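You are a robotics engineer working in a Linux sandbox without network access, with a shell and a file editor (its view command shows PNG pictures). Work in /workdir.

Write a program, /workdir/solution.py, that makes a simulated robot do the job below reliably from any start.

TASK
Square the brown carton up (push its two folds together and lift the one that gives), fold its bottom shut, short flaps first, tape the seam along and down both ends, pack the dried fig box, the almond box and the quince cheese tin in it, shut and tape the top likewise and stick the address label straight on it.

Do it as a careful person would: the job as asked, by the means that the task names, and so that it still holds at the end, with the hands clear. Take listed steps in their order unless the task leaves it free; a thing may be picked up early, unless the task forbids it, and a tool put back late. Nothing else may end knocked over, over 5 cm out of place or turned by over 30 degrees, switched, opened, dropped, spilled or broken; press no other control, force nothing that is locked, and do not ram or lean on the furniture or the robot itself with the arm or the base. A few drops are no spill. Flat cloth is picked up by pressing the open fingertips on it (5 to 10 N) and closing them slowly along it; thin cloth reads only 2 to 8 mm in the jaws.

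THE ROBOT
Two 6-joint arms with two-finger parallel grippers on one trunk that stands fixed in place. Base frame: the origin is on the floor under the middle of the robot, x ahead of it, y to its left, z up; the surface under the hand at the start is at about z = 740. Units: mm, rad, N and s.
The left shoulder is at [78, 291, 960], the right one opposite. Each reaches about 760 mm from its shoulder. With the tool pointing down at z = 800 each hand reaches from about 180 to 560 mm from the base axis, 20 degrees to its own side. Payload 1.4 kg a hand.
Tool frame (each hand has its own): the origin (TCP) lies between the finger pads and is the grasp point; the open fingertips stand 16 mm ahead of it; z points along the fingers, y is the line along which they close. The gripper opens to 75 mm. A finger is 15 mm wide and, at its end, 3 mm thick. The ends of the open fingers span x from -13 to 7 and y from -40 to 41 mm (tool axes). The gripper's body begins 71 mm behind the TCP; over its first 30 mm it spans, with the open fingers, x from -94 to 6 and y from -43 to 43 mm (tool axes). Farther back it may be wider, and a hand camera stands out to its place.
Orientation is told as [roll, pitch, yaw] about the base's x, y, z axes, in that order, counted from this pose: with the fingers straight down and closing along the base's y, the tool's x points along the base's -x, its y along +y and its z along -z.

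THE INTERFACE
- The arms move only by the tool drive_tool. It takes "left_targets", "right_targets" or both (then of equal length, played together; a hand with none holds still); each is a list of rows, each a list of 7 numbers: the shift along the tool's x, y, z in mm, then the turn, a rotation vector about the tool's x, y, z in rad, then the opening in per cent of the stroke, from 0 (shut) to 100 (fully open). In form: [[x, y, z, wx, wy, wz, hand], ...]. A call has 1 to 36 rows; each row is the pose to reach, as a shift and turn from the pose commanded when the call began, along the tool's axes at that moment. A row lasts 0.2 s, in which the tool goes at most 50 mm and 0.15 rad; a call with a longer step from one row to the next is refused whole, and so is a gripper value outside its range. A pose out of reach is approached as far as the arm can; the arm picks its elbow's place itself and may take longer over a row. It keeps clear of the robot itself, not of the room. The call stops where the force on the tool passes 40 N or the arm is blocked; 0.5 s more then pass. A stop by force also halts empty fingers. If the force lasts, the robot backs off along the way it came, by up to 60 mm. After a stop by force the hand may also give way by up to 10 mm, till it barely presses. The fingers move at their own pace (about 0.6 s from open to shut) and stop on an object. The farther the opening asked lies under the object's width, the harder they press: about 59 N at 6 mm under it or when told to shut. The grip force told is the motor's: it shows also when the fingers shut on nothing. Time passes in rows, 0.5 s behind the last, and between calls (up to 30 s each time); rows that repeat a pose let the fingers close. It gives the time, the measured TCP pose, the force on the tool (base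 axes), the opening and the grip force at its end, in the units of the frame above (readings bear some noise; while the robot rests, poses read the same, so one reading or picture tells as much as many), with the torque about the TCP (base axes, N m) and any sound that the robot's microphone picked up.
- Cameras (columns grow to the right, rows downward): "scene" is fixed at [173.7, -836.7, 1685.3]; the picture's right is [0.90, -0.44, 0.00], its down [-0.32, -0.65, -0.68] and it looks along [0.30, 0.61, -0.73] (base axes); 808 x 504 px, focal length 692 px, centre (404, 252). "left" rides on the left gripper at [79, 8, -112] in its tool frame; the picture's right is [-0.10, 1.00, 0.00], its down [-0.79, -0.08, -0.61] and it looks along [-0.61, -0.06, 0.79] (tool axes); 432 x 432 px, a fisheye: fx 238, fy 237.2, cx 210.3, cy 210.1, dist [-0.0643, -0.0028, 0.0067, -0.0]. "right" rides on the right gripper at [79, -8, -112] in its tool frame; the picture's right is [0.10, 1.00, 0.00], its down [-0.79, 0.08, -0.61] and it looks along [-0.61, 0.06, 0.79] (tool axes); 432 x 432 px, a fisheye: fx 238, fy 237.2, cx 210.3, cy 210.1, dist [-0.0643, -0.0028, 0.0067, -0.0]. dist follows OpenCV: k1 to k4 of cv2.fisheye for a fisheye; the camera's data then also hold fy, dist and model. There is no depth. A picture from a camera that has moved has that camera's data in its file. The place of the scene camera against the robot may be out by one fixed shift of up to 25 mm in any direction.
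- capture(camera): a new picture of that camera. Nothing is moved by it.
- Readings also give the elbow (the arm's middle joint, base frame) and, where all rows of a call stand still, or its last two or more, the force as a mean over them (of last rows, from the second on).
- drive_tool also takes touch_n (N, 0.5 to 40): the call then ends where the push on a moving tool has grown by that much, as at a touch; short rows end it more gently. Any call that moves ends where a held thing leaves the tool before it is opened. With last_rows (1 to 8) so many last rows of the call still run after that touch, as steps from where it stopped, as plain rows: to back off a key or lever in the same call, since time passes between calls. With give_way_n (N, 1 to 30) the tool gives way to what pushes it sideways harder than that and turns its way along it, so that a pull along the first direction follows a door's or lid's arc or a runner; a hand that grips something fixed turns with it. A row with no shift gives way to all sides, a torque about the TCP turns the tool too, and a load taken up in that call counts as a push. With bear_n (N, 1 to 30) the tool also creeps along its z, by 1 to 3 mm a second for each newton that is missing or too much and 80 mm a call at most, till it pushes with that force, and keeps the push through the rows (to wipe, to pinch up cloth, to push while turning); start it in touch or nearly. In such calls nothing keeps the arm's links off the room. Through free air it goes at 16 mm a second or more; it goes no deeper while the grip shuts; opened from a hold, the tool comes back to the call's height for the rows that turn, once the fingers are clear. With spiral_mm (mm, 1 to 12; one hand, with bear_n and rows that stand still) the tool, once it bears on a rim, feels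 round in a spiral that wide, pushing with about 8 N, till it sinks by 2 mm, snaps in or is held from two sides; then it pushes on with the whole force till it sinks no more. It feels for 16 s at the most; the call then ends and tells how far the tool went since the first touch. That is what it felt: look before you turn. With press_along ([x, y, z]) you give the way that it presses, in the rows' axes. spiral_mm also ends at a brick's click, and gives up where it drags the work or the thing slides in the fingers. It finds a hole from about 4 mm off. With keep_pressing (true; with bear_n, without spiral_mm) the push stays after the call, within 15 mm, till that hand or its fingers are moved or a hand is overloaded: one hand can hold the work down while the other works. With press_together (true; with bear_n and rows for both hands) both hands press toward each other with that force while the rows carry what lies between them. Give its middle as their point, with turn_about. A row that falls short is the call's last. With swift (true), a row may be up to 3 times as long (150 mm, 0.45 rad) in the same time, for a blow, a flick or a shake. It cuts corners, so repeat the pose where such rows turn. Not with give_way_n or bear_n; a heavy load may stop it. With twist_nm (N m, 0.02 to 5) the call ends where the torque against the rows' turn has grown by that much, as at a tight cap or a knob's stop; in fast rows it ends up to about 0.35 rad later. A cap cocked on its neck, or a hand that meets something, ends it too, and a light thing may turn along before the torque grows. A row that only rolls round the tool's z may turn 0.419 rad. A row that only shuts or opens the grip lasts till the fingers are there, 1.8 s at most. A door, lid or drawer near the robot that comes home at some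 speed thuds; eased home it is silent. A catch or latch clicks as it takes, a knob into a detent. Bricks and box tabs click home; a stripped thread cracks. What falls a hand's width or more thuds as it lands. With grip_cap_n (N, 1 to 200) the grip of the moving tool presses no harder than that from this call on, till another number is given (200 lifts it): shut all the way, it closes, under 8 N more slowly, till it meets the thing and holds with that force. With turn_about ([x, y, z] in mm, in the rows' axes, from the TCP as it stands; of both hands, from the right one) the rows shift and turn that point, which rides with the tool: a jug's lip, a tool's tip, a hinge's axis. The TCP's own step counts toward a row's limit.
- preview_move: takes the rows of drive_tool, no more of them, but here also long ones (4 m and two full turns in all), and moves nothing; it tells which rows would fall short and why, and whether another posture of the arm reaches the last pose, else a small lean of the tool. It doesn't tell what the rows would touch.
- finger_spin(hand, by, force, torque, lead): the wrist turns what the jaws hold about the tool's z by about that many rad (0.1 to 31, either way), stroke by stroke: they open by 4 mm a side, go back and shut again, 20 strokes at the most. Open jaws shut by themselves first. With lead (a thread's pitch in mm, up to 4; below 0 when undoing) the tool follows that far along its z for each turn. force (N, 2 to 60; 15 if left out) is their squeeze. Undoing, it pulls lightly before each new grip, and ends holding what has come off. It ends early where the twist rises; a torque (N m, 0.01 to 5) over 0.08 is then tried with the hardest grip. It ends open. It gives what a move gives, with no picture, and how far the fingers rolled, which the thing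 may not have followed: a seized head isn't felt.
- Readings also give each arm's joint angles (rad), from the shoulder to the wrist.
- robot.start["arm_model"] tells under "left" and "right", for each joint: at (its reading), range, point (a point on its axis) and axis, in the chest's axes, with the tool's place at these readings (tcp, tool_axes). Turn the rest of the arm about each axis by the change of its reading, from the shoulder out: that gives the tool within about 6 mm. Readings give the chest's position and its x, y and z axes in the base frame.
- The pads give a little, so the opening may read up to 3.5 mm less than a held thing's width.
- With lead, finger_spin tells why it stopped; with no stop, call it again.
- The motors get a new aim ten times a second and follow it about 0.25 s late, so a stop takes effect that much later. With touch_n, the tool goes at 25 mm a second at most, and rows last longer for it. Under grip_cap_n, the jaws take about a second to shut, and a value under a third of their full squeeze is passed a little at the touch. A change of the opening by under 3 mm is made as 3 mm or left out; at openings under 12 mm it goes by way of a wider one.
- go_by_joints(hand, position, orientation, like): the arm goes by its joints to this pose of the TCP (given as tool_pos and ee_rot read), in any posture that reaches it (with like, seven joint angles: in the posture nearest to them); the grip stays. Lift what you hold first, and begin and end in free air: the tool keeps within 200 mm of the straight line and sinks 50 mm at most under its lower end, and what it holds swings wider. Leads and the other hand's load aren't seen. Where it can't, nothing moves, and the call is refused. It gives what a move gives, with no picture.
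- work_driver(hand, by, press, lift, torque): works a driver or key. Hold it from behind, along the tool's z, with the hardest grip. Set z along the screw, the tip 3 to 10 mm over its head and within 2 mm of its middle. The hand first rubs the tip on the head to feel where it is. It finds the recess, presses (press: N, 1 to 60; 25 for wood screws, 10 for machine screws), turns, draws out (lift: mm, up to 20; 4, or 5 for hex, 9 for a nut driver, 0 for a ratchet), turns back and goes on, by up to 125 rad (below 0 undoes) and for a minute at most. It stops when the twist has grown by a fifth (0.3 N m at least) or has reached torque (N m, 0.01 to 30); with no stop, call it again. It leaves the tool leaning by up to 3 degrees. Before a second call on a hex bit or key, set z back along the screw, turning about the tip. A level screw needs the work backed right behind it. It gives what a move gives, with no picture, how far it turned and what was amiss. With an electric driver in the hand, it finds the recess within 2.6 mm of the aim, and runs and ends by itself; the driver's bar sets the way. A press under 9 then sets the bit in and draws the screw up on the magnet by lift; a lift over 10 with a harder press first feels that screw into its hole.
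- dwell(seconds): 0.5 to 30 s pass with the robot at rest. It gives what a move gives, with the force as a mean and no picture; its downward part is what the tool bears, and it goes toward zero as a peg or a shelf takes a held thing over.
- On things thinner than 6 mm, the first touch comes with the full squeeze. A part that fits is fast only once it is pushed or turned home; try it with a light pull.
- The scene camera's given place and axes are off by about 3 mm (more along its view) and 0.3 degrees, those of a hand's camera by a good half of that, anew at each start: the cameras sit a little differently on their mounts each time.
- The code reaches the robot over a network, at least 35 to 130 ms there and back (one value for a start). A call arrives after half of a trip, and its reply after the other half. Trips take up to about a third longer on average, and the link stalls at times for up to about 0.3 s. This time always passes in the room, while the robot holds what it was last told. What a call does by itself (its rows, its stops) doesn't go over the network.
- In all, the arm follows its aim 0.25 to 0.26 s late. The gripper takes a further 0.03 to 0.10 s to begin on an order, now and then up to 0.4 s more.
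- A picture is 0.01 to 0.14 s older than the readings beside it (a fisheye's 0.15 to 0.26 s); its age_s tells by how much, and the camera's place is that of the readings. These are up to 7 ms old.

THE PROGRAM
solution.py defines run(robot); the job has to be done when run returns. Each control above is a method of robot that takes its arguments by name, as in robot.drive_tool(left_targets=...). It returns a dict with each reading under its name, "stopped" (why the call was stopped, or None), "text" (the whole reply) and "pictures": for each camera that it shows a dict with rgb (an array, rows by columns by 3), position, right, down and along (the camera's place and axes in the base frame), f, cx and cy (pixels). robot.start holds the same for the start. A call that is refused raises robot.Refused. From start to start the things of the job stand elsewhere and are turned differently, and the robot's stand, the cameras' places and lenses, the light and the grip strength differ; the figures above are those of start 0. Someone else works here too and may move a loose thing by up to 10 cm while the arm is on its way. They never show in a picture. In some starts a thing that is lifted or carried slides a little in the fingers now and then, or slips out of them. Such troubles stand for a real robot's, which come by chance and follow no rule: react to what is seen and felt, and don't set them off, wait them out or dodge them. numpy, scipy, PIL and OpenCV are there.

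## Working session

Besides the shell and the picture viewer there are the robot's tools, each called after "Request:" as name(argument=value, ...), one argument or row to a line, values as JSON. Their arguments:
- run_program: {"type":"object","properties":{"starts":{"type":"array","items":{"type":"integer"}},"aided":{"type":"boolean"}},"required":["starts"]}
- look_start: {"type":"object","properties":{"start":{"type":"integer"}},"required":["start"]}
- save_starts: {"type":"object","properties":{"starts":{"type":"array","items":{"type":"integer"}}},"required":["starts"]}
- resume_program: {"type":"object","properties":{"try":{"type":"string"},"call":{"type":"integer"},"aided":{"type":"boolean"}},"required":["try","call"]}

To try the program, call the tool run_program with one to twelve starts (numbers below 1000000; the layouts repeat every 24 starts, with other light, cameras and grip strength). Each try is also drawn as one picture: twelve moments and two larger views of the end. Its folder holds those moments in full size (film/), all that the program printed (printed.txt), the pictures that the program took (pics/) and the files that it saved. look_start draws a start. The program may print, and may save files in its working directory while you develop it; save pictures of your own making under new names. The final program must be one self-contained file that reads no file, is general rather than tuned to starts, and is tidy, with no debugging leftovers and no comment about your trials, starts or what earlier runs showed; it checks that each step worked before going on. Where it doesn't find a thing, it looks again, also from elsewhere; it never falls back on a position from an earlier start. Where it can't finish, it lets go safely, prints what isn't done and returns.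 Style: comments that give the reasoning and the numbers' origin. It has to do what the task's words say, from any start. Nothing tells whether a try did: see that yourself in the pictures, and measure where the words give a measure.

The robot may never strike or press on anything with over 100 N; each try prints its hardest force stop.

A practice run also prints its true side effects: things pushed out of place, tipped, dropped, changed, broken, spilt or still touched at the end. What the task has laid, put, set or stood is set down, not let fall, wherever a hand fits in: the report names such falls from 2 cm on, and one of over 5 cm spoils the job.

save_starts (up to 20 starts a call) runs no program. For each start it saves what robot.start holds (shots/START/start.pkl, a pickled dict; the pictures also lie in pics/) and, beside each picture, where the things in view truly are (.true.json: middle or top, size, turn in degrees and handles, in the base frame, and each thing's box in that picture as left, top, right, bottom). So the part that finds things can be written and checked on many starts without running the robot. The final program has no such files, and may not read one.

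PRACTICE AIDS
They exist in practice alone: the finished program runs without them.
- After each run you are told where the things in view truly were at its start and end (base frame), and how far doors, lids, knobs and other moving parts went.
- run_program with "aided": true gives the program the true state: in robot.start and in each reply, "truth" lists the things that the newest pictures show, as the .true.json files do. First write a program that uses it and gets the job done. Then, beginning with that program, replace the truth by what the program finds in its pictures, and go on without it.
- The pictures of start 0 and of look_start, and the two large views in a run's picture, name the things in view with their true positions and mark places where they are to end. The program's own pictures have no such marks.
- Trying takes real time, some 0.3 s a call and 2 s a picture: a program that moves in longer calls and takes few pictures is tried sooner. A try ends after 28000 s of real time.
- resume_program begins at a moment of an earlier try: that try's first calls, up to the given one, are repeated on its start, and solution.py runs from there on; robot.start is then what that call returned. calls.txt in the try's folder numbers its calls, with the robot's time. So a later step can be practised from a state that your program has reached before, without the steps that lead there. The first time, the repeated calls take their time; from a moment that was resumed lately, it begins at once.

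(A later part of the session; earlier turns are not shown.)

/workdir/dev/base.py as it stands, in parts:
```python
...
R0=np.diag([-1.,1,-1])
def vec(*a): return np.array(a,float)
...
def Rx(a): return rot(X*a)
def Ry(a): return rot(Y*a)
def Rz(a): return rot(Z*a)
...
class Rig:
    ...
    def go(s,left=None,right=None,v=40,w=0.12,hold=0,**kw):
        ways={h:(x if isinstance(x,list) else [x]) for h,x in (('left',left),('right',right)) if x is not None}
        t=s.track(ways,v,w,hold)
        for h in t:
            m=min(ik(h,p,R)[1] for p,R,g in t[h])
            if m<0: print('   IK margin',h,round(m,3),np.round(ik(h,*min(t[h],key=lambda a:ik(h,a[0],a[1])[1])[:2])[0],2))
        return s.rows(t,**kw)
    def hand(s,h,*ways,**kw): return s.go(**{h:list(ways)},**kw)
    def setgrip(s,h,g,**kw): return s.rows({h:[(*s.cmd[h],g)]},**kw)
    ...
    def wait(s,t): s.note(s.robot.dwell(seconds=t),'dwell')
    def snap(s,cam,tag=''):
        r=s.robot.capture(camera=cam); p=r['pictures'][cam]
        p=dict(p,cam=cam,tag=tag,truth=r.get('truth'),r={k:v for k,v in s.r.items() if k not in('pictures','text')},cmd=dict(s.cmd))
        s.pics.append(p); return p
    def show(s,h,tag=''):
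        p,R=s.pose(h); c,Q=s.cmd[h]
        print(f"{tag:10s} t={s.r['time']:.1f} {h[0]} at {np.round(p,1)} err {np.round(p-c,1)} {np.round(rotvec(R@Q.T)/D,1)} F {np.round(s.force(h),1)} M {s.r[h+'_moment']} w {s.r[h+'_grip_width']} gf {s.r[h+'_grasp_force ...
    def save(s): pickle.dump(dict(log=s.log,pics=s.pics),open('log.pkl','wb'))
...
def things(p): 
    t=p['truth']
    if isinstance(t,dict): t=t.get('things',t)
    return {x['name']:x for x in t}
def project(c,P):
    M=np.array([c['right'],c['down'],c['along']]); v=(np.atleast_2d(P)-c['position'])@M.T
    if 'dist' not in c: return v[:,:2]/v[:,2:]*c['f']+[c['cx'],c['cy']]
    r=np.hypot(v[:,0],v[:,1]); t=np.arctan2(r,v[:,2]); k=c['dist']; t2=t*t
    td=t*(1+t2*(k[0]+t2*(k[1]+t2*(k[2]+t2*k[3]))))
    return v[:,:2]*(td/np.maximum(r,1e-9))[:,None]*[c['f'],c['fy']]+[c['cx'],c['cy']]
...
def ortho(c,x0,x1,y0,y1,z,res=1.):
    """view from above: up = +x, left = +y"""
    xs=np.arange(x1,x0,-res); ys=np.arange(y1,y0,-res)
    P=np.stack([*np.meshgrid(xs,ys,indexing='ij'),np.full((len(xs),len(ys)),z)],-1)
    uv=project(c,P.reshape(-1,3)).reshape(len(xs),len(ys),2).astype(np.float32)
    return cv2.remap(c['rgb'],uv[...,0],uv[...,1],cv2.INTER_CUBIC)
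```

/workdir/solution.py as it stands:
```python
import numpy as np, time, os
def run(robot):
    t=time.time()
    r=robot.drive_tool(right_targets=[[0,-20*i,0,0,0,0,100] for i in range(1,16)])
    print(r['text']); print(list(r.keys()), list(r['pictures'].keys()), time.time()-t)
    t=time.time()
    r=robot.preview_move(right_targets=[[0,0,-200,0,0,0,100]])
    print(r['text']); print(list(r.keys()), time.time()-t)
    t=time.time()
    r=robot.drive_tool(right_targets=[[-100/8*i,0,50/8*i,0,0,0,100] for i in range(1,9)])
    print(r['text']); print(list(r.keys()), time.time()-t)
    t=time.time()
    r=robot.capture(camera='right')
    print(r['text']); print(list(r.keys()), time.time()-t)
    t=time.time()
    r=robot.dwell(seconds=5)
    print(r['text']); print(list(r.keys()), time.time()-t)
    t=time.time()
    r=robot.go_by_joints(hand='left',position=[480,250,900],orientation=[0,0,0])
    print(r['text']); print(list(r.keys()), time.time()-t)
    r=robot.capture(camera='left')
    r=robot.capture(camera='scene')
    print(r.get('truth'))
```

View /workdir/v/o.png

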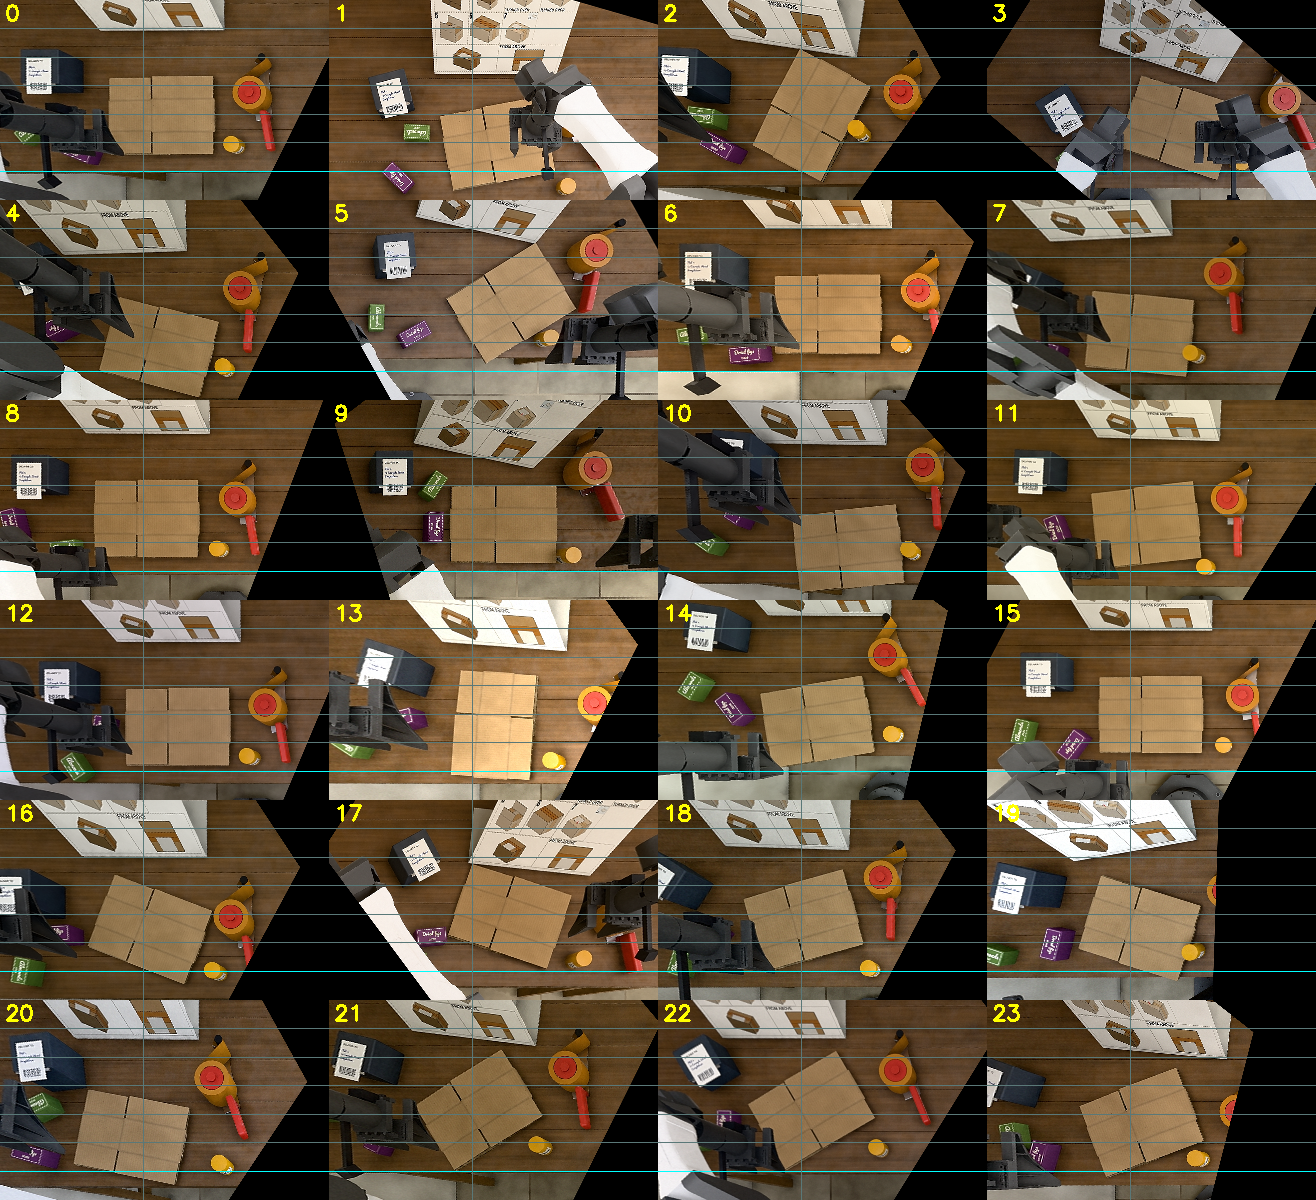

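```bash
cd /workdir; cat > dev/mk.sh <<'E'
#!/bin/bash
# usage: mk.sh exp.py  -> solution.py = base + exp
cat /workdir/dev/base.py "$@" > /workdir/solution.py
cat >> /workdir/solution.py <<'F'

def run(robot):
    g=Rig(robot)
    try: exp(g)
    finally: g.save()
F
python3 -c "import ast;ast.parse(open('/workdir/solution.py').read())"
E
chmod +x dev/mk.sh
cat > dev/sheet.py <<'E'
import sys,pickle,glob,numpy as np,cv2
from PIL import Image
# usage: sheet.py [run|last] cols scale idx[:x0,y0,x1,y1]...
run=sys.argv[1]
run=sorted(glob.glob('/workdir/runs/*'))[-1] if run=='last' else glob.glob(f'/workdir/runs/{run}*')[0]
d=pickle.load(open(run+'/log.pkl','rb')); cols=int(sys.argv[2]); H=int(sys.argv[3])
sel=sys.argv[4:] or [str(i) for i in range(len(d['pics']))]
ims=[]
for a in sel:
    i,*c=a.split(':'); p=d['pics'][int(i)]; im=p['rgb']
    if c: x0,y0,x1,y1=map(int,c[0].split(',')); im=im[y0:y1,x0:x1]
    im=cv2.resize(im,(int(im.shape[1]*H/im.shape[0]),H),interpolation=cv2.INTER_CUBIC if H>im.shape[0] else cv2.INTER_AREA)
    cv2.putText(im,f"{i} {p['tag']}",(4,16),0,.55,(255,255,0),2); ims.append(im)
rows=[np.hstack(ims[i:i+cols]) for i in range(0,len(ims),cols)]
W=max(r.shape[1] for r in rows)
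Image.fromarray(np.vstack([np.pad(r,((0,0),(0,W-r.shape[1]),(0,0))) for r in rows])).save('/workdir/v/s.png')
print(run,len(d['pics']),W,H*len(rows))
E
cat > dev/e1.py <<'E'
def exp(g):
    h='right'; yaw=10*D
    hd=vec(464,-466,769)+Rz(yaw)@vec(-94,-17,0)
    R=Rz(yaw)@R0
    g.go(right=(hd+vec(120,30,110),Rz(yaw)@Ry(-0.3)@R0),left=(vec(330,300,950),R0)); g.snap(h,'over'); g.show(h)
    g.hand(h,(hd+vec(190,30,90),Rz(yaw)@Ry(-0.3)@R0)); g.snap(h,'over2'); g.show(h)
    g.hand(h,(hd+vec(0,0,110),R)); g.snap(h,'above'); g.show(h)
    g.hand(h,(hd+Rz(yaw)@vec(10,0,0),R),v=20); g.snap(h,'at'); g.show(h)
    g.setgrip(h,0); g.show(h,'shut'); g.snap(h,'shut')
    g.hand(h,(g.cmd[h][0]+vec(0,0,100),R),v=15,hold=3); g.show(h,'up'); g.snap(h,'up'); g.snap('scene','up')
    R2=Rz(90*D)@R0
    g.hand(h,(vec(380,-300,880),R),(vec(380,-150,880),R2),v=25,hold=3); g.show(h,'turned'); g.snap(h,'turned'); g.snap('scene','up')
    for p,Q in [(vec(400,170,900),Rz(-80*D)@R0),(vec(430,150,930),Rz(-80*D)@Ry(10*D)@R0),(vec(470,170,880),Rz(-110*D)@Ry(-15*D)@R0),(vec(330,170,880),Rz(-60*D)@Ry(-15*D)@R0)]:
        g.hand('left',(p+vec(0,0,40),Q)); g.snap('left')
    g.snap(h,'end')
    for p in g.pics:
        t=things(p).get('red tape gun')
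        print(p['tag'],t)
E
dev/mk.sh dev/e1.py
```

```text
(no output)
```

Request:
run_program(
  starts=[12],
  aided=true,
)

```text
start 12: the program ran to its end; ended at 25 s after 25 calls; force stops 0; side effects: parcel gun is still touched; picture: runs/004_start12/film.png
truly, at the start (base frame, mm): brown carton middle [440.0, -55.0, 742.0], turned -90.0 degrees; dried fig box middle [420.0, 107.0, 758.0], turned -9.0 degrees; brown carton inside top [390.0, -55.0, 818.0], turned -90.0 degrees; almond box middle [300.0, 199.0, 757.0], turned -146.0 degrees; quince cheese tin middle [335.0, -385.0, 762.0], turned -90.0 degrees; address label middle [545.0, 200.0, 815.0], turned -90.0 degrees; brown carton back bottom flap middle [346.0, -205.0, 751.0], turned to 0.0 degrees (shut 90.0, open 0.0); brown carton right bottom flap middle [350.0, -235.0, 744.0], turned to -0.0 degrees (shut 90.0, open 0.0); brown carton front bottom flap middle [346.0, -55.0, 742.0], turned to 0.0 degrees (shut 90.0, open 0.0); brown carton left bottom flap middle [350.0, -25.0, 748.0], turned to 0.0 degrees (shut 90.0, open 0.0); brown carton back wall middle [440.0, -205.0, 751.0], turned to 178.0 degrees (shut 90.0, open 0.0); label feeder middle [571.0, 200.0, 777.0], turned -90.0 degrees; brown carton right wall middle [440.0, -235.0, 744.0], turned to 2.0 degrees (shut 90.0, open 0.0); brown carton left wall middle [440.0, -25.0, 748.0], turned to 2.0 degrees (shut 90.0, open 0.0); brown carton back top flap middle [534.0, -205.0, 751.0], turned to 0.0 degrees (shut 90.0, open 0.0); brown carton left top flap middle [530.0, -25.0, 748.0], turned to 0.0 degrees (shut 90.0, open 0.0)
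truly, at the end (base frame, mm): brown carton middle [440.0, -55.0, 742.0], turned -90.0 degrees; dried fig box middle [420.0, 107.0, 758.0], turned -9.0 degrees; almond box middle [300.0, 199.0, 757.0], turned -146.0 degrees; quince cheese tin middle [335.0, -385.0, 762.0], turned -90.0 degrees; address label middle [545.0, 200.0, 815.0], turned -90.0 degrees; red tape gun middle [360.0, -87.0, 866.0], turned 93.0 degrees; brown carton back bottom flap middle [346.0, -205.0, 751.0], turned to 0.0 degrees (shut 90.0, open 0.0); brown carton back wall middle [440.0, -205.0, 751.0], turned to 178.0 degrees (shut 90.0, open 0.0); brown carton right bottom flap middle [350.0, -235.0, 744.0], turned to -0.0 degrees (shut 90.0, open 0.0); brown carton right wall middle [440.0, -235.0, 744.0], turned to 2.0 degrees (shut 90.0, open 0.0); brown carton front bottom flap middle [346.0, -55.0, 742.0], turned to 0.0 degrees (shut 90.0, open 0.0); brown carton left bottom flap middle [350.0, -25.0, 748.0], turned to 0.0 degrees (shut 90.0, open 0.0); brown carton left wall middle [440.0, -25.0, 748.0], turned to 2.0 degrees (shut 90.0, open 0.0); brown carton back top flap middle [534.0, -205.0, 751.0], turned to 0.0 degrees (shut 90.0, open 0.0); brown carton right top flap middle [530.0, -235.0, 744.0], turned to -0.0 degrees (shut 90.0, open 0.0); brown carton front top flap middle [534.0, -55.0, 742.0], turned to 0.0 degrees (shut 90.0, open 0.0)
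truly, parts that move: brown carton back bottom flap turns from 90 (shut) to 0 (open) degrees: 0 at the start, 0 to 0 on the way, 0 at the end; brown carton right bottom flap turns from 90 (shut) to 0 (open) degrees: -0 at the start, -0 to -0 on the way, -0 at the end; brown carton front bottom flap turns from 90 (shut) to 0 (open) degrees: 0 at the start, 0 to 0 on the way, 0 at the end; brown carton left bottom flap turns from 90 (shut) to 0 (open) degrees: 0 at the start, 0 to 0 on the way, 0 at the end; brown carton back wall turns from 90 (shut) to 0 (open) degrees: 178 at the start, 178 to 178 on the way, 178 at the end; brown carton right wall turns from 90 (shut) to 0 (open) degrees: 2 at the start, 2 to 2 on the way, 2 at the end; brown carton left wall turns from 90 (shut) to 0 (open) degrees: 2 at the start, 2 to 2 on the way, 2 at the end; brown carton back top flap turns from 90 (shut) to 0 (open) degrees: 0 at the start, 0 to 0 on the way, 0 at the end
, 'size': [307.0, 125.0, 58.0], 'yaw': 10.0, 'tilt': 0, 'foot_top_z': [740.0, 798.0], 'handles': [[375.0, -499.0, 769.0]]}
over2 {'name': 'red tape gun', 'centre': [464.0, -466.0, 769.0], 'size': [307.0, 125.0, 58.0], 'yaw': 10.0, 'tilt': 0, 'foot_top_z': [740.0, 798.0], 'handles': [[375.0, -499.0, 769.0]]}
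above {'name': 'red tape gun', 'centre': [464.0, -466.0, 769.0], 'size': [307.0, 125.0, 58.0], 'yaw': 10.0, 'tilt': 0, 'foot_top_z': [740.0, 798.0], 'handles': [[375.0, -499.0, 769.0]]}
at {'name': 'red tape gun', 'centre': [464.0, -466.0, 769.0], 'size': [307.0, 125.0, 58.0], 'yaw': 10.0, 'tilt': 0, 'foot_top_z': [740.0, 798.0], 'handles': [[375.0, -499.0, 769.0]]}
shut {'name': 'red tape gun', 'centre': [462.0, -460.0, 770.0], 'size': [307.0, 125.0, 58.0], 'yaw': 12.0, 'tilt': 1, 'foot_top_z': [739.0, 800.0], 'handles': [[374.0, -496.0, 769.0]]}
up {'name': 'red tape gun', 'centre': [449.0, -453.0, 840.0], 'size': [307.0, 125.0, 58.0], 'yaw': 13.0, 'tilt': 6, 'foot_top_z': [796.0, 884.0], 'handles': [[362.0, -490.0, 845.0]]}
up {'name': 'red tape gun', 'centre': [449.0, -453.0, 840.0], 'size': [307.0, 125.0, 58.0], 'yaw': 13.0, 'tilt': 6, 'foot_top_z': [796.0, 884.0], 'handles': [[362.0, -490.0, 845.0]]}
turned {'name': 'red tape gun', 'centre': [360.0, -87.0, 866.0], 'size': [307.0, 125.0, 58.0], 'yaw': 92.0, 'tilt': 4, 'foot_top_z': [827.0, 906.0], 'handles': [[381.0, -180.0, 870.0]]}
up {'name': 'red tape gun', 'centre': [360.0, -87.0, 866.0], 'size': [307.0, 125.0, 58.0], 'yaw': 92.0, 'tilt': 4, 'foot_top_z': [827.0, 906.0], 'handles': [[381.0, -180.0, 870.0]]}
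 {'name': 'red tape gun', 'centre': [360.0, -87.0, 866.0], 'size': [307.0, 125.0, 58.0], 'yaw': 92.0, 'tilt': 4, 'foot_top_z': [827.0, 906.0], 'handles': [[381.0, -179.0, 870.0]]}
 {'name': 'red tape gun', 'centre': [360.0, -87.0, 866.0], 'size': [307.0, 125.0, 58.0], 'yaw': 92.0, 'tilt': 4, 'foot_top_z': [827.0, 906.0], 'handles': [[382.0, -179.0, 870.0]]}
 {'name': 'red tape gun', 'centre': [360.0, -87.0, 866.0], 'size': [307.0, 125.0, 58.0], 'yaw': 92.0, 'tilt': 4, 'foot_top_z': [827.0, 906.0], 'handles': [[382.0, -179.0, 870.0]]}
 {'name': 'red tape gun', 'centre': [360.0, -87.0, 866.0], 'size': [307.0, 125.0, 58.0], 'yaw': 93.0, 'tilt': 4, 'foot_top_z': [827.0, 906.0], 'handles': [[382.0, -179.0, 870.0]]}
end {'name': 'red tape gun', 'centre': [360.0, -87.0, 866.0], 'size': [307.0, 125.0, 58.0], 'yaw': 93.0, 'tilt': 4, 'foot_top_z': [827.0, 906.0], 'handles': [[382.0, -179.0, 870.0]]}
```

```bash
cd /workdir; python3 dev/sheet.py last 4 400 0 1 2 4 5 7 9 10 11 12 8:250,100,750,504; head -20 $(ls -d runs/* | tail -1)/printed.txt | cut -c1-200
```

```text
/workdir/runs/004_start12 14 1600 1200
           t=2.6 r at [ 493.7 -469.5  881.2] err [-0.7 -0.4  2.2] [-0.3 -0.5 -0.3] F [-8.8  3.8 -2.2] M [-0.05, -0.06, -0.04] w 75.1 gf 0.0
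           t=3.6 r at [ 566.  -471.8  865.3] err [ 1.6 -2.7  6.3] [-0.2 -1.5  0. ] F [-12.7   4.   -2.5] M [-0.06, -0.06, 0.08] w 75.1 gf 0.0
           t=5.3 r at [ 375.4 -498.8  876.5] err [ 1.   0.3 -2.5] [ 0.9  0.3 -0.3] F [ 7.4 -3.6  0.5] M [0.09, 0.06, -0.07] w 75.1 gf 0.0
           t=7.2 r at [ 387.5 -499.4  774.7] err [ 3.3 -2.1  5.7] [ 0.1 -1.   0. ] F [ 1.6 -0.8  3.2] M [0.1, 0.06, 0.05] w 75.1 gf 0.1
shut       t=8.4 r at [ 387.  -501.9  772.7] err [ 2.8 -4.6  3.7] [-0.9 -0.7 -0.3] F [ 0.1 -0.8  1.6] M [-0.08, -0.01, -0.1] w 22.0 gf 58.3
up         t=11.1 r at [ 375.  -494.4  848.6] err [ -9.2   2.9 -20.4] [ 1.1  3.  -0.4] F [ 0.4 -0.5 -6.9] M [-0.16, 0.3, -0.04] w 21.8 gf 57.7
turned     t=16.4 r at [ 375.3 -156.3  873.4] err [-4.7 -6.3 -6.6] [-1.6  0.5 -0.5] F [-4.8 -3.  -4.9] M [-0.37, -0.13, -0.03] w 21.8 gf 58.2
   IK margin left -0.102 [ 0.52  0.76  0.85  1.64  1.7  -0.86]
   IK margin left -0.008 [ 0.49  0.71  0.96  1.54  1.65 -0.99]
over {'name': 'red tape gun', 'centre': [464.0, -466.0, 769.0], 'size': [307.0, 125.0, 58.0], 'yaw': 10.0, 'tilt': 0, 'foot_top_z': [740.0, 798.0], 'handles': [[375.0, -499.0, 769.0]]}
over2 {'name': 'red tape gun', 'centre': [464.0, -466.0, 769.0], 'size': [307.0, 125.0, 58.0], 'yaw': 10.0, 'tilt': 0, 'foot_top_z': [740.0, 798.0], 'handles': [[375.0, -499.0, 769.0]]}
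above {'name': 'red tape gun', 'centre': [464.0, -466.0, 769.0], 'size': [307.0, 125.0, 58.0], 'yaw': 10.0, 'tilt': 0, 'foot_top_z': [740.0, 798.0], 'handles': [[375.0, -499.0, 769.0]]}
at {'name': 'red tape gun', 'centre': [464.0, -466.0, 769.0], 'size': [307.0, 125.0, 58.0], 'yaw': 10.0, 'tilt': 0, 'foot_top_z': [740.0, 798.0], 'handles': [[375.0, -499.0, 769.0]]}
shut {'name': 'red tape gun', 'centre': [462.0, -460.0, 770.0], 'size': [307.0, 125.0, 58.0], 'yaw': 12.0, 'tilt': 1, 'foot_top_z': [739.0, 800.0], 'handles': [[374.0, -496.0, 769.0]]}
up {'name': 'red tape gun', 'centre': [449.0, -453.0, 840.0], 'size': [307.0, 125.0, 58.0], 'yaw': 13.0, 'tilt': 6, 'foot_top_z': [796.0, 884.0], 'handles': [[362.0, -490.0, 845.0]]}
up {'name': 'red tape gun', 'centre': [449.0, -453.0, 840.0], 'size': [307.0, 125.0, 58.0], 'yaw': 13.0, 'tilt': 6, 'foot_top_z': [796.0, 884.0], 'handles': [[362.0, -490.0, 845.0]]}
turned {'name': 'red tape gun', 'centre': [360.0, -87.0, 866.0], 'size': [307.0, 125.0, 58.0], 'yaw': 92.0, 'tilt': 4, 'foot_top_z': [827.0, 906.0], 'handles': [[381.0, -180.0, 870.0]]}
up {'name': 'red tape gun', 'centre': [360.0, -87.0, 866.0], 'size': [307.0, 125.0, 58.0], 'yaw': 92.0, 'tilt': 4, 'foot_top_z': [827.0, 906.0], 'handles': [[381.0, -180.0, 870.0]]}
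 {'name': 'red tape gun', 'centre': [360.0, -87.0, 866.0], 'size': [307.0, 125.0, 58.0], 'yaw': 92.0, 'tilt': 4, 'foot_top_z': [827.0, 906.0], 'handles': [[381.0, -179.0, 870.0]]}
 {'name': 'red tape gun', 'centre': [360.0, -87.0, 866.0], 'size': [307.0, 125.0, 58.0], 'yaw': 92.0, 'tilt': 4, 'foot_top_z': [827.0, 906.0], 'handles': [[382.0, -179.0, 870.0]]}
```

View /workdir/v/s.png

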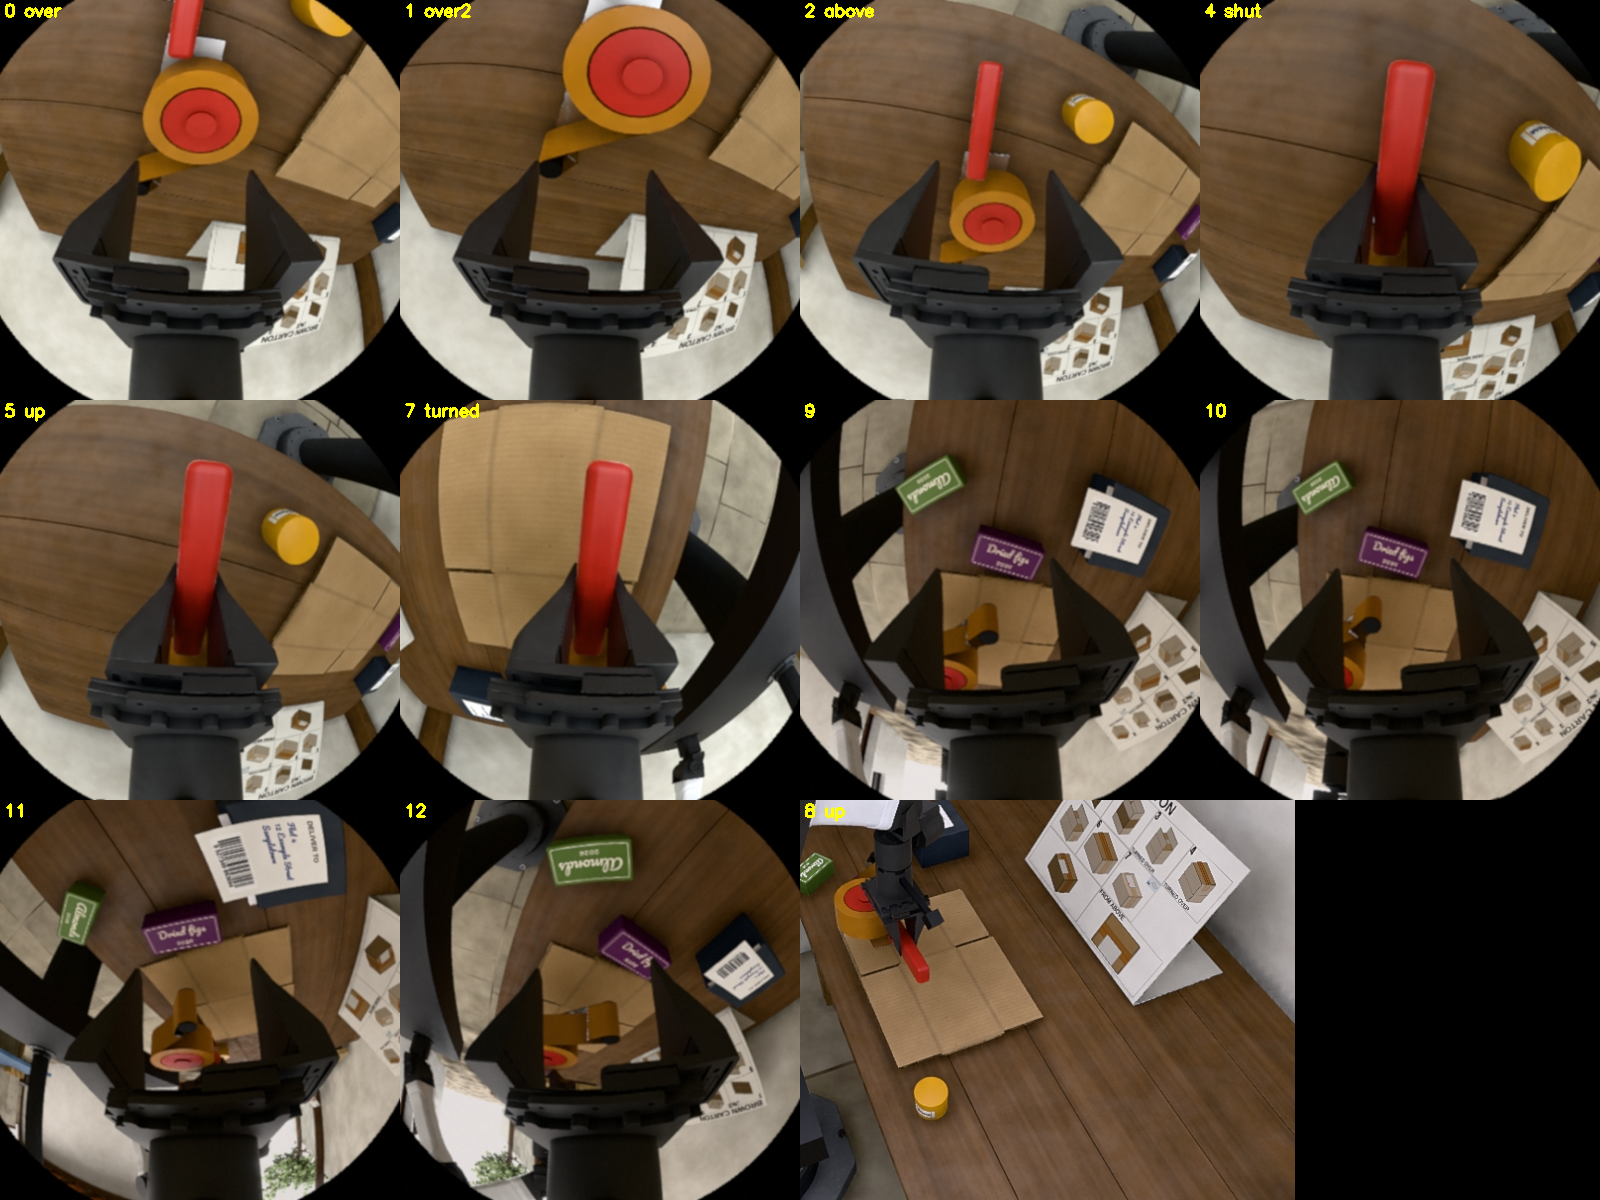

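```bash
cd /workdir; python3 dev/sheet.py last 4 400 1:120,100,240,220 9:135,200,235,300 12:135,195,245,305 11:145,195,255,305; cat > /tmp/t.py <<'E'
import sys; sys.path.insert(0,'/workdir/dev')
from base import *
from PIL import Image
d=pickle.load(open('/workdir/shots/2/start.pkl','rb'))
a=cv2.resize(d['pictures']['scene']['rgb'][370:480,690:800],(400,400),interpolation=cv2.INTER_CUBIC)
d=pickle.load(open('/workdir/shots/20/start.pkl','rb'))
b=cv2.resize(d['pictures']['scene']['rgb'][250:360,585:695],(400,400),interpolation=cv2.INTER_CUBIC)
d=pickle.load(open('/workdir/shots/9/start.pkl','rb'))
c=cv2.resize(d['pictures']['scene']['rgb'][30:140,290:400],(400,400),interpolation=cv2.INTER_CUBIC)
d=pickle.load(open('/workdir/shots/6/start.pkl','rb'))
e=cv2.resize(d['pictures']['scene']['rgb'][360:470,600:710],(400,400),interpolation=cv2.INTER_CUBIC)
s=np.array(Image.open('/workdir/v/s.png'))
s=np.vstack([s,np.hstack([a,b,c,e])])
Image.fromarray((255*(s/255)**0.7).astype(np.uint8)).save('/workdir/v/s.png')
E
python3 /tmp/t.py
```

```text
/workdir/runs/004_start12 14 1600 400
```

View /workdir/v/s.png

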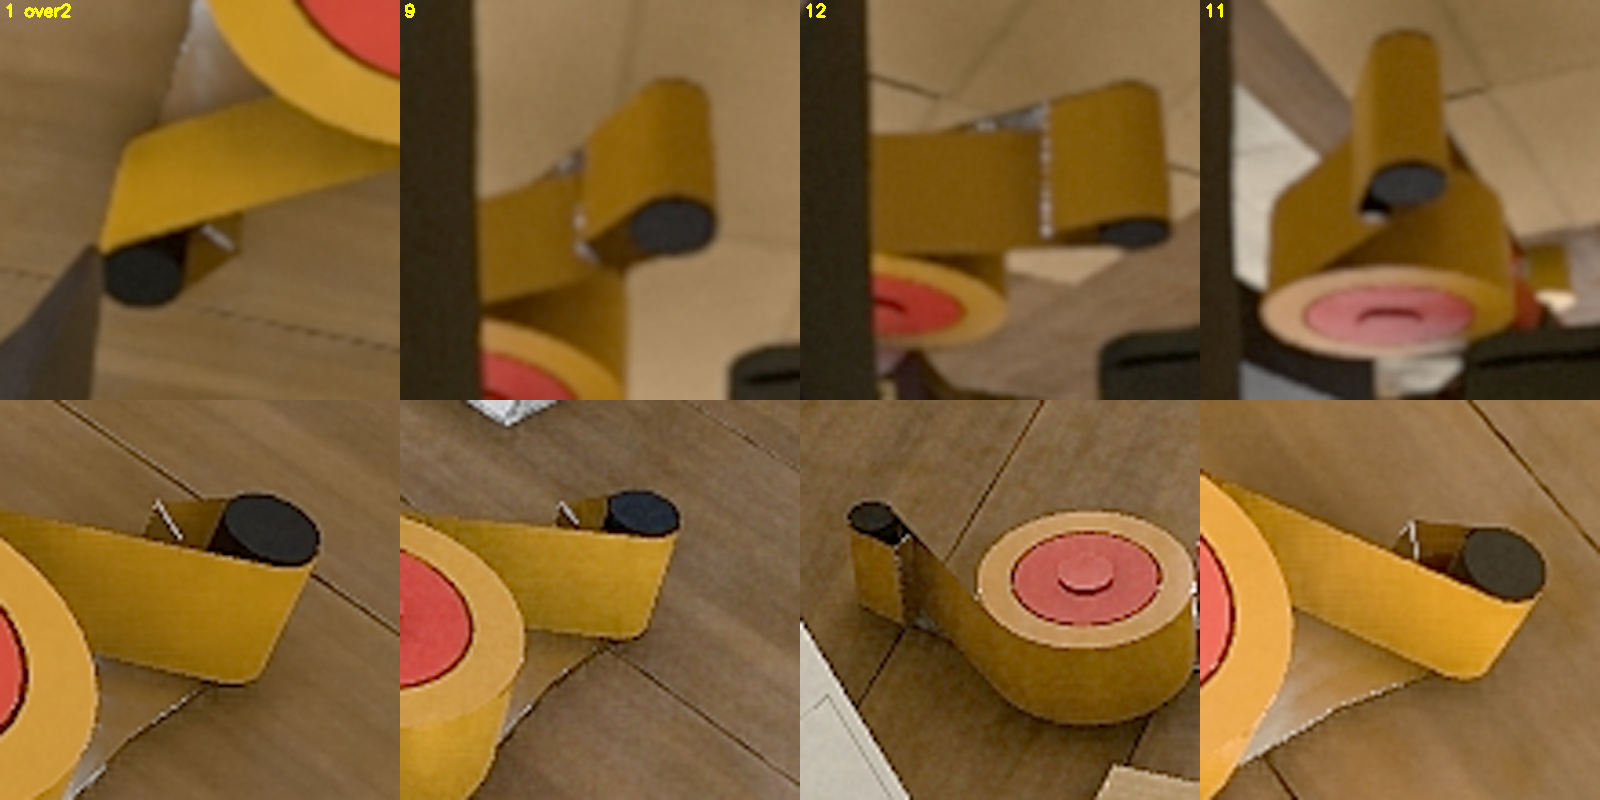

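```bash
cd /workdir; cat > /tmp/t.py <<'E'
import sys; sys.path.insert(0,'/workdir/dev')
from base import *
from PIL import Image
ims=[]
for s,z in ((20,796),(4,796),(20,742)):
    c=pickle.load(open(f'/workdir/shots/{s}/start.pkl','rb'))['pictures']['scene']
    def red(z):
        im=ortho(c,250,800,-650,-200,z,.5).astype(float)
        m=((im[...,0]>2.2*im[...,1])&(im[...,0]>100)).astype(np.uint8)
        n,l,st,ce=cv2.connectedComponentsWithStats(m)
        o=np.argsort(-st[1:,4])[:2]+1; o=sorted(o,key=lambda i:ce[i][1])
        return [np.c_[800-.5*np.nonzero(l==i)[0],-200-.5*np.nonzero(l==i)[1]] for i in o]
    hub=red(796)[0]; hc=hub.mean(0); print('hub r',np.sqrt(len(hub)*.25/np.pi))
    hd=red(769)[1]; u=np.linalg.svd(hd-hd.mean(0),full_matrices=False)[2][0]; u*=np.sign(u[0]); v=vec(-u[1],u[0])
    print(s,'handle rel hub',(hd.mean(0)-hc)@u,(hd.mean(0)-hc)@v,np.percentile((hd-hc)@u,[.2,99.8]))
    a,b=np.meshgrid(np.arange(-190,150,.25),np.arange(80,-80,-.25))
    P=hc+a[...,None]*u+b[...,None]*v
    uv=project(c,np.c_[P.reshape(-1,2),np.full(a.size,z)]).reshape(*a.shape,2).astype(np.float32)
    im=cv2.remap(c['rgb'],uv[...,0],uv[...,1],cv2.INTER_CUBIC); im=(255*(im/255)**.7).astype(np.uint8)
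    for x in range(-180,150,20):
        for y in range(-60,80,20): cv2.circle(im,((x+190)*4,(80-y)*4),2,(0,255,255),-1)
        cv2.putText(im,str(x),((x+190)*4-12,50),0,.5,(0,255,255),1)
    ims.append(im[30:-30])
Image.fromarray(np.vstack(ims[:2])).save('/workdir/v/s.png')
E
python3 /tmp/t.py
```

```text
hub r 37.24399154920715
20 handle rel hub -123.49080745503468 -24.272852405068193 [-201.4238714   -45.90396753]
hub r 36.64953126881776
4 handle rel hub -123.96493329785633 -25.482021448120257 [-196.80255778  -51.45222075]
hub r 37.24399154920715
20 handle rel hub -123.49080745503468 -24.272852405068193 [-201.4238714   -45.90396753]
```

View /workdir/v/s.png

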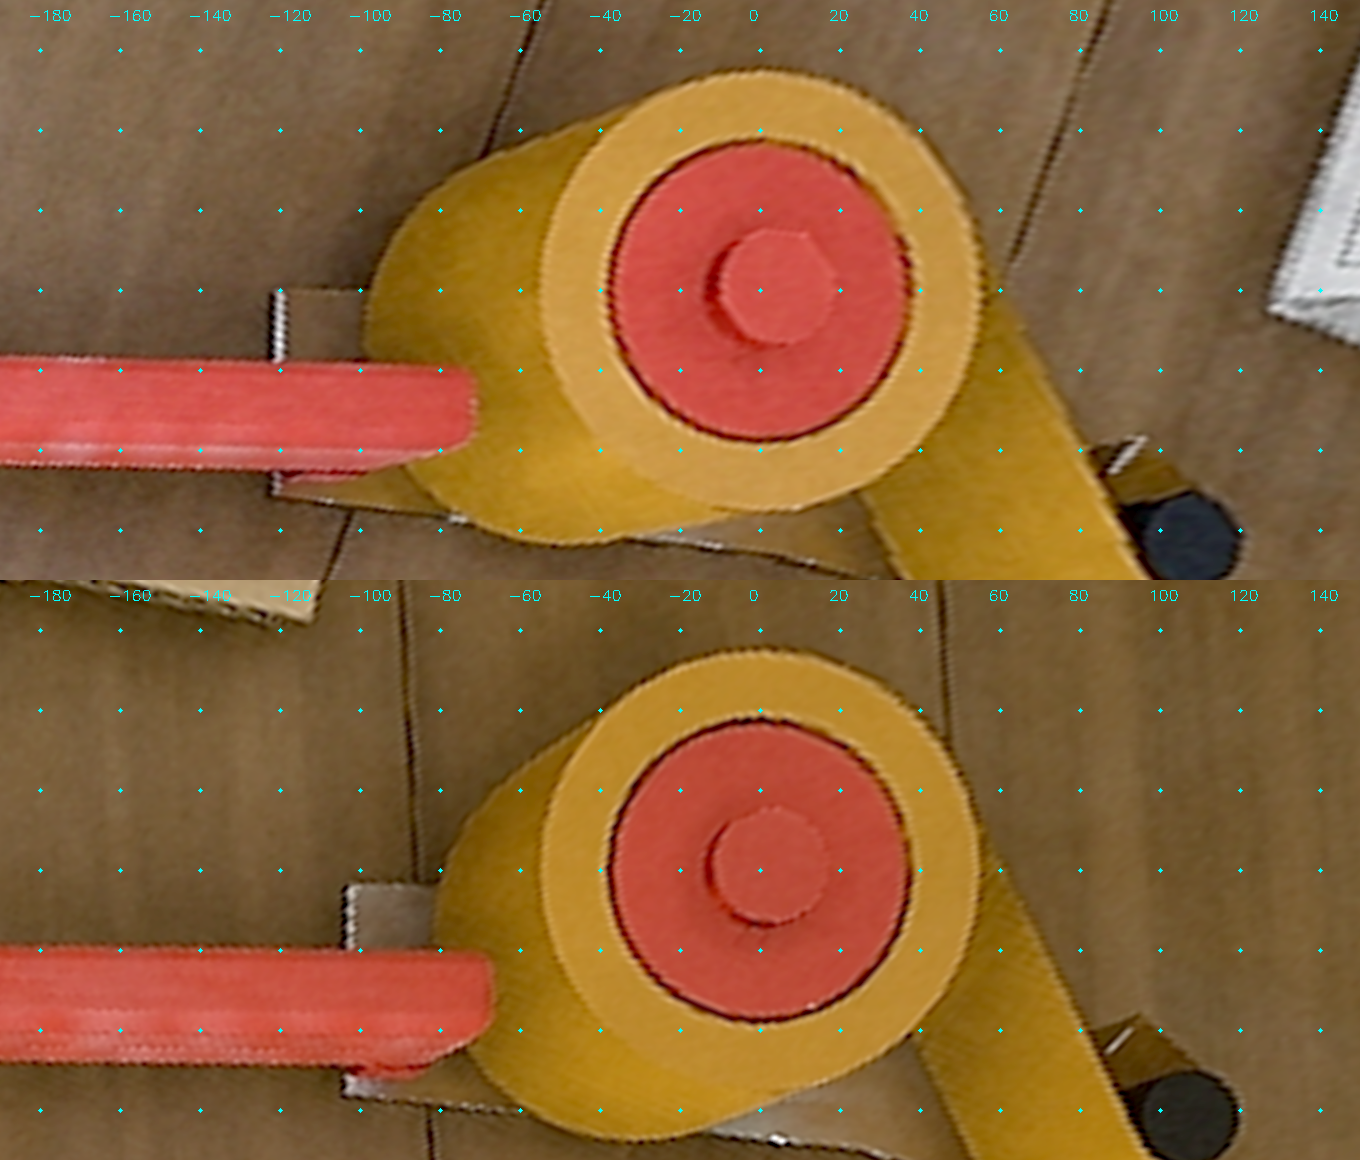

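```bash
cd /workdir
python3 - <<'E'
import re
s=open('/workdir/dev/mk.sh').read()
s=s.replace("""    g=Rig(robot)
    try: exp(g)
    finally: g.save()""","""    import contextlib
    g=Rig(robot)
    np.set_printoptions(suppress=True,precision=2,linewidth=200)
    with open('log.txt','w') as f, contextlib.redirect_stdout(f):
        try: exp(g)
        finally: g.save()""")
open('/workdir/dev/mk.sh','w').write(s)
E
cat >> dev/base.py <<'E'
def state(p):
    T=things(p); out=[]
    for n,t in T.items():
        n=n.replace('brown carton','c').replace(' flap','').replace('bottom','B').replace('top','T')
        if 'now' in t: out.append(f"{n[2:]}={t['now']:.0f}")
        elif n in('c','red tape gun'): out.append(f"{n}={t['centre']}/{t['yaw']:.0f}/{t['tilt']}")
    print('  ',p['tag'],' '.join(sorted(out)))
E
cat > dev/L <<'E'
#!/bin/bash
cat $(ls -d /workdir/runs/* | tail -1)/log.txt | cut -c1-${1:-220}
E
chmod +x dev/L
cat > dev/e2.py <<'E'
def exp(g):
    yaw=-11.5*D; A=Rz(yaw); c=vec(414,8,0)
    P=lambda x,y,z: c+A@vec(x,y,z)
    RR=A@Rx(45*D)@R0; RL=A@Rx(-30*D)@R0
    gap=25
    tipR=lambda p: p-RR@vec(-3,-gap/2-2,16)
    tipL=lambda p: p-RL@vec(-3,0,16)
    g.go(right=(tipR(P(0,-200,800)),RR,gap/.75),left=(tipL(P(0,195,800)),RL,0))
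    g.go(right=(tipR(P(0,-200,760)),RR),left=(tipL(P(0,195,760)),RL),v=20)
    g.show('left'); g.show('right')
    g.hand('right',(tipR(P(0,-200,720)),RR),v=4,touch_n=5); g.show('right','table'); print(g.r['text'][:300])
    g.hand('left',(tipL(P(0,195,720)),RL),v=4,touch_n=5); g.show('left','table')
    g.snap('right','t'); g.snap('left','t')
    g.hand('left',(g.cmd['left'][0]+A@vec(0,-12,0),RL),v=4); g.show('left','in')
    g.hand('right',(g.cmd['right'][0]+A@vec(0,35,0),RR),v=6); g.show('right','in'); g.show('left')
    g.snap('right','in'); state(g.snap('scene','in'))
    def arc(a): return P(0,-30-148*np.cos(a*D),743+148*np.sin(a*D))
    a0=5
    for a in (15,30,60,90):
        g.hand('right',*[(arc(b),RR) for b in np.arange(a0+5,a+1,5)],v=8,hold=2); a0=a
        g.show('right',str(a)); g.show('left'); state(g.snap('scene',str(a)))
    g.snap('right','90')
    g.hand('right',(g.cmd['right'][0]+A@vec(0,-60,40),RR),v=8); state(g.snap('scene','free'))
    g.wait(5); state(g.snap('scene','later'))
E
dev/mk.sh dev/e2.py
```

```text
(no output)
```

Request:
run_program(
  starts=[20],
  aided=true,
)

```text
start 20: the program ran to its end; ended at 30 s after 23 calls; force stops 0; side effects: parcel label is still touched; picture: runs/005_start20/film.png
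truly, at the start (base frame, mm): dried fig box middle [347.0, 316.0, 758.0], turned -105.0 degrees; brown carton inside top [381.0, 91.0, 818.0], turned -101.0 degrees; almond box middle [505.0, 294.0, 757.0], turned 116.0 degrees; quince cheese tin middle [311.0, -310.0, 762.0], turned -93.0 degrees; address label middle [603.0, 231.0, 815.0], turned -83.0 degrees; brown carton back bottom flap middle [308.0, -47.0, 751.0], turned to 0.0 degrees (shut 90.0, open 0.0); brown carton right bottom flap middle [306.0, -77.0, 744.0], turned to -0.0 degrees (shut 90.0, open 0.0); brown carton back wall middle [400.0, -65.0, 751.0], turned to 178.0 degrees (shut 90.0, open 0.0); brown carton front bottom flap middle [337.0, 100.0, 742.0], turned to 0.0 degrees (shut 90.0, open 0.0); brown carton right wall middle [394.0, -95.0, 744.0], turned to 2.0 degrees (shut 90.0, open 0.0); brown carton left bottom flap middle [347.0, 129.0, 748.0], turned to 0.0 degrees (shut 90.0, open 0.0); brown carton left wall middle [435.0, 111.0, 748.0], turned to 2.0 degrees (shut 90.0, open 0.0); brown carton back top flap middle [492.0, -84.0, 751.0], turned to 0.0 degrees (shut 90.0, open 0.0); brown carton right top flap middle [482.0, -113.0, 744.0], turned to -0.0 degrees (shut 90.0, open 0.0); brown carton left top flap middle [523.0, 93.0, 748.0], turned to 0.0 degrees (shut 90.0, open 0.0); label feeder middle [628.0, 234.0, 777.0], turned -83.0 degrees
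truly, at the end (base frame, mm): brown carton middle [431.0, 90.0, 742.0], turned -102.0 degrees; dried fig box middle [347.0, 316.0, 758.0], turned -105.0 degrees; brown carton inside top [383.0, 100.0, 818.0], turned -102.0 degrees; almond box middle [505.0, 294.0, 757.0], turned 116.0 degrees; quince cheese tin middle [311.0, -310.0, 762.0], turned -93.0 degrees; address label middle [603.0, 231.0, 816.0], turned -83.0 degrees; brown carton left wall middle [437.0, 119.0, 748.0], turned to 2.0 degrees (shut 90.0, open 0.0); brown carton left top flap middle [525.0, 101.0, 748.0], turned to 0.0 degrees (shut 90.0, open 0.0); brown carton left bottom flap middle [349.0, 137.0, 748.0], turned to 0.0 degrees (shut 90.0, open 0.0); brown carton front top flap middle [523.0, 71.0, 742.0], turned to 0.0 degrees (shut 90.0, open 0.0); brown carton front bottom flap middle [339.0, 109.0, 742.0], turned to 0.0 degrees (shut 90.0, open 0.0); brown carton back wall middle [401.0, -57.0, 751.0], turned to 178.0 degrees (shut 90.0, open 0.0); brown carton right wall middle [395.0, -87.0, 744.0], turned to 2.0 degrees (shut 90.0, open 0.0); label feeder middle [628.0, 234.0, 777.0], turned -83.0 degrees; brown carton back top flap middle [493.0, -76.0, 751.0], turned to 0.0 degrees (shut 90.0, open 0.0); brown carton right top flap middle [483.0, -105.0, 744.0], turned to -0.0 degrees (shut 90.0, open 0.0)
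truly, parts that move: brown carton back bottom flap turns from 90 (shut) to 0 (open) degrees: 0 at the start, 0 to 0 on the way, 0 at the end; brown carton right bottom flap turns from 90 (shut) to 0 (open) degrees: -0 at the start, -0 to -0 on the way, -0 at the end; brown carton back wall turns from 90 (shut) to 0 (open) degrees: 178 at the start, 178 to 178 on the way, 178 at the end; brown carton front bottom flap turns from 90 (shut) to 0 (open) degrees: 0 at the start, 0 to 0 on the way, 0 at the end; brown carton right wall turns from 90 (shut) to 0 (open) degrees: 2 at the start, 2 to 2 on the way, 2 at the end; brown carton left bottom flap turns from 90 (shut) to 0 (open) degrees: 0 at the start, 0 to 0 on the way, 0 at the end; brown carton left wall turns from 90 (shut) to 0 (open) degrees: 2 at the start, 2 to 2 on the way, 2 at the end; brown carton back top flap turns from 90 (shut) to 0 (open) degrees: 0 at the start, 0 to 0 on the way, 0 at the end
```

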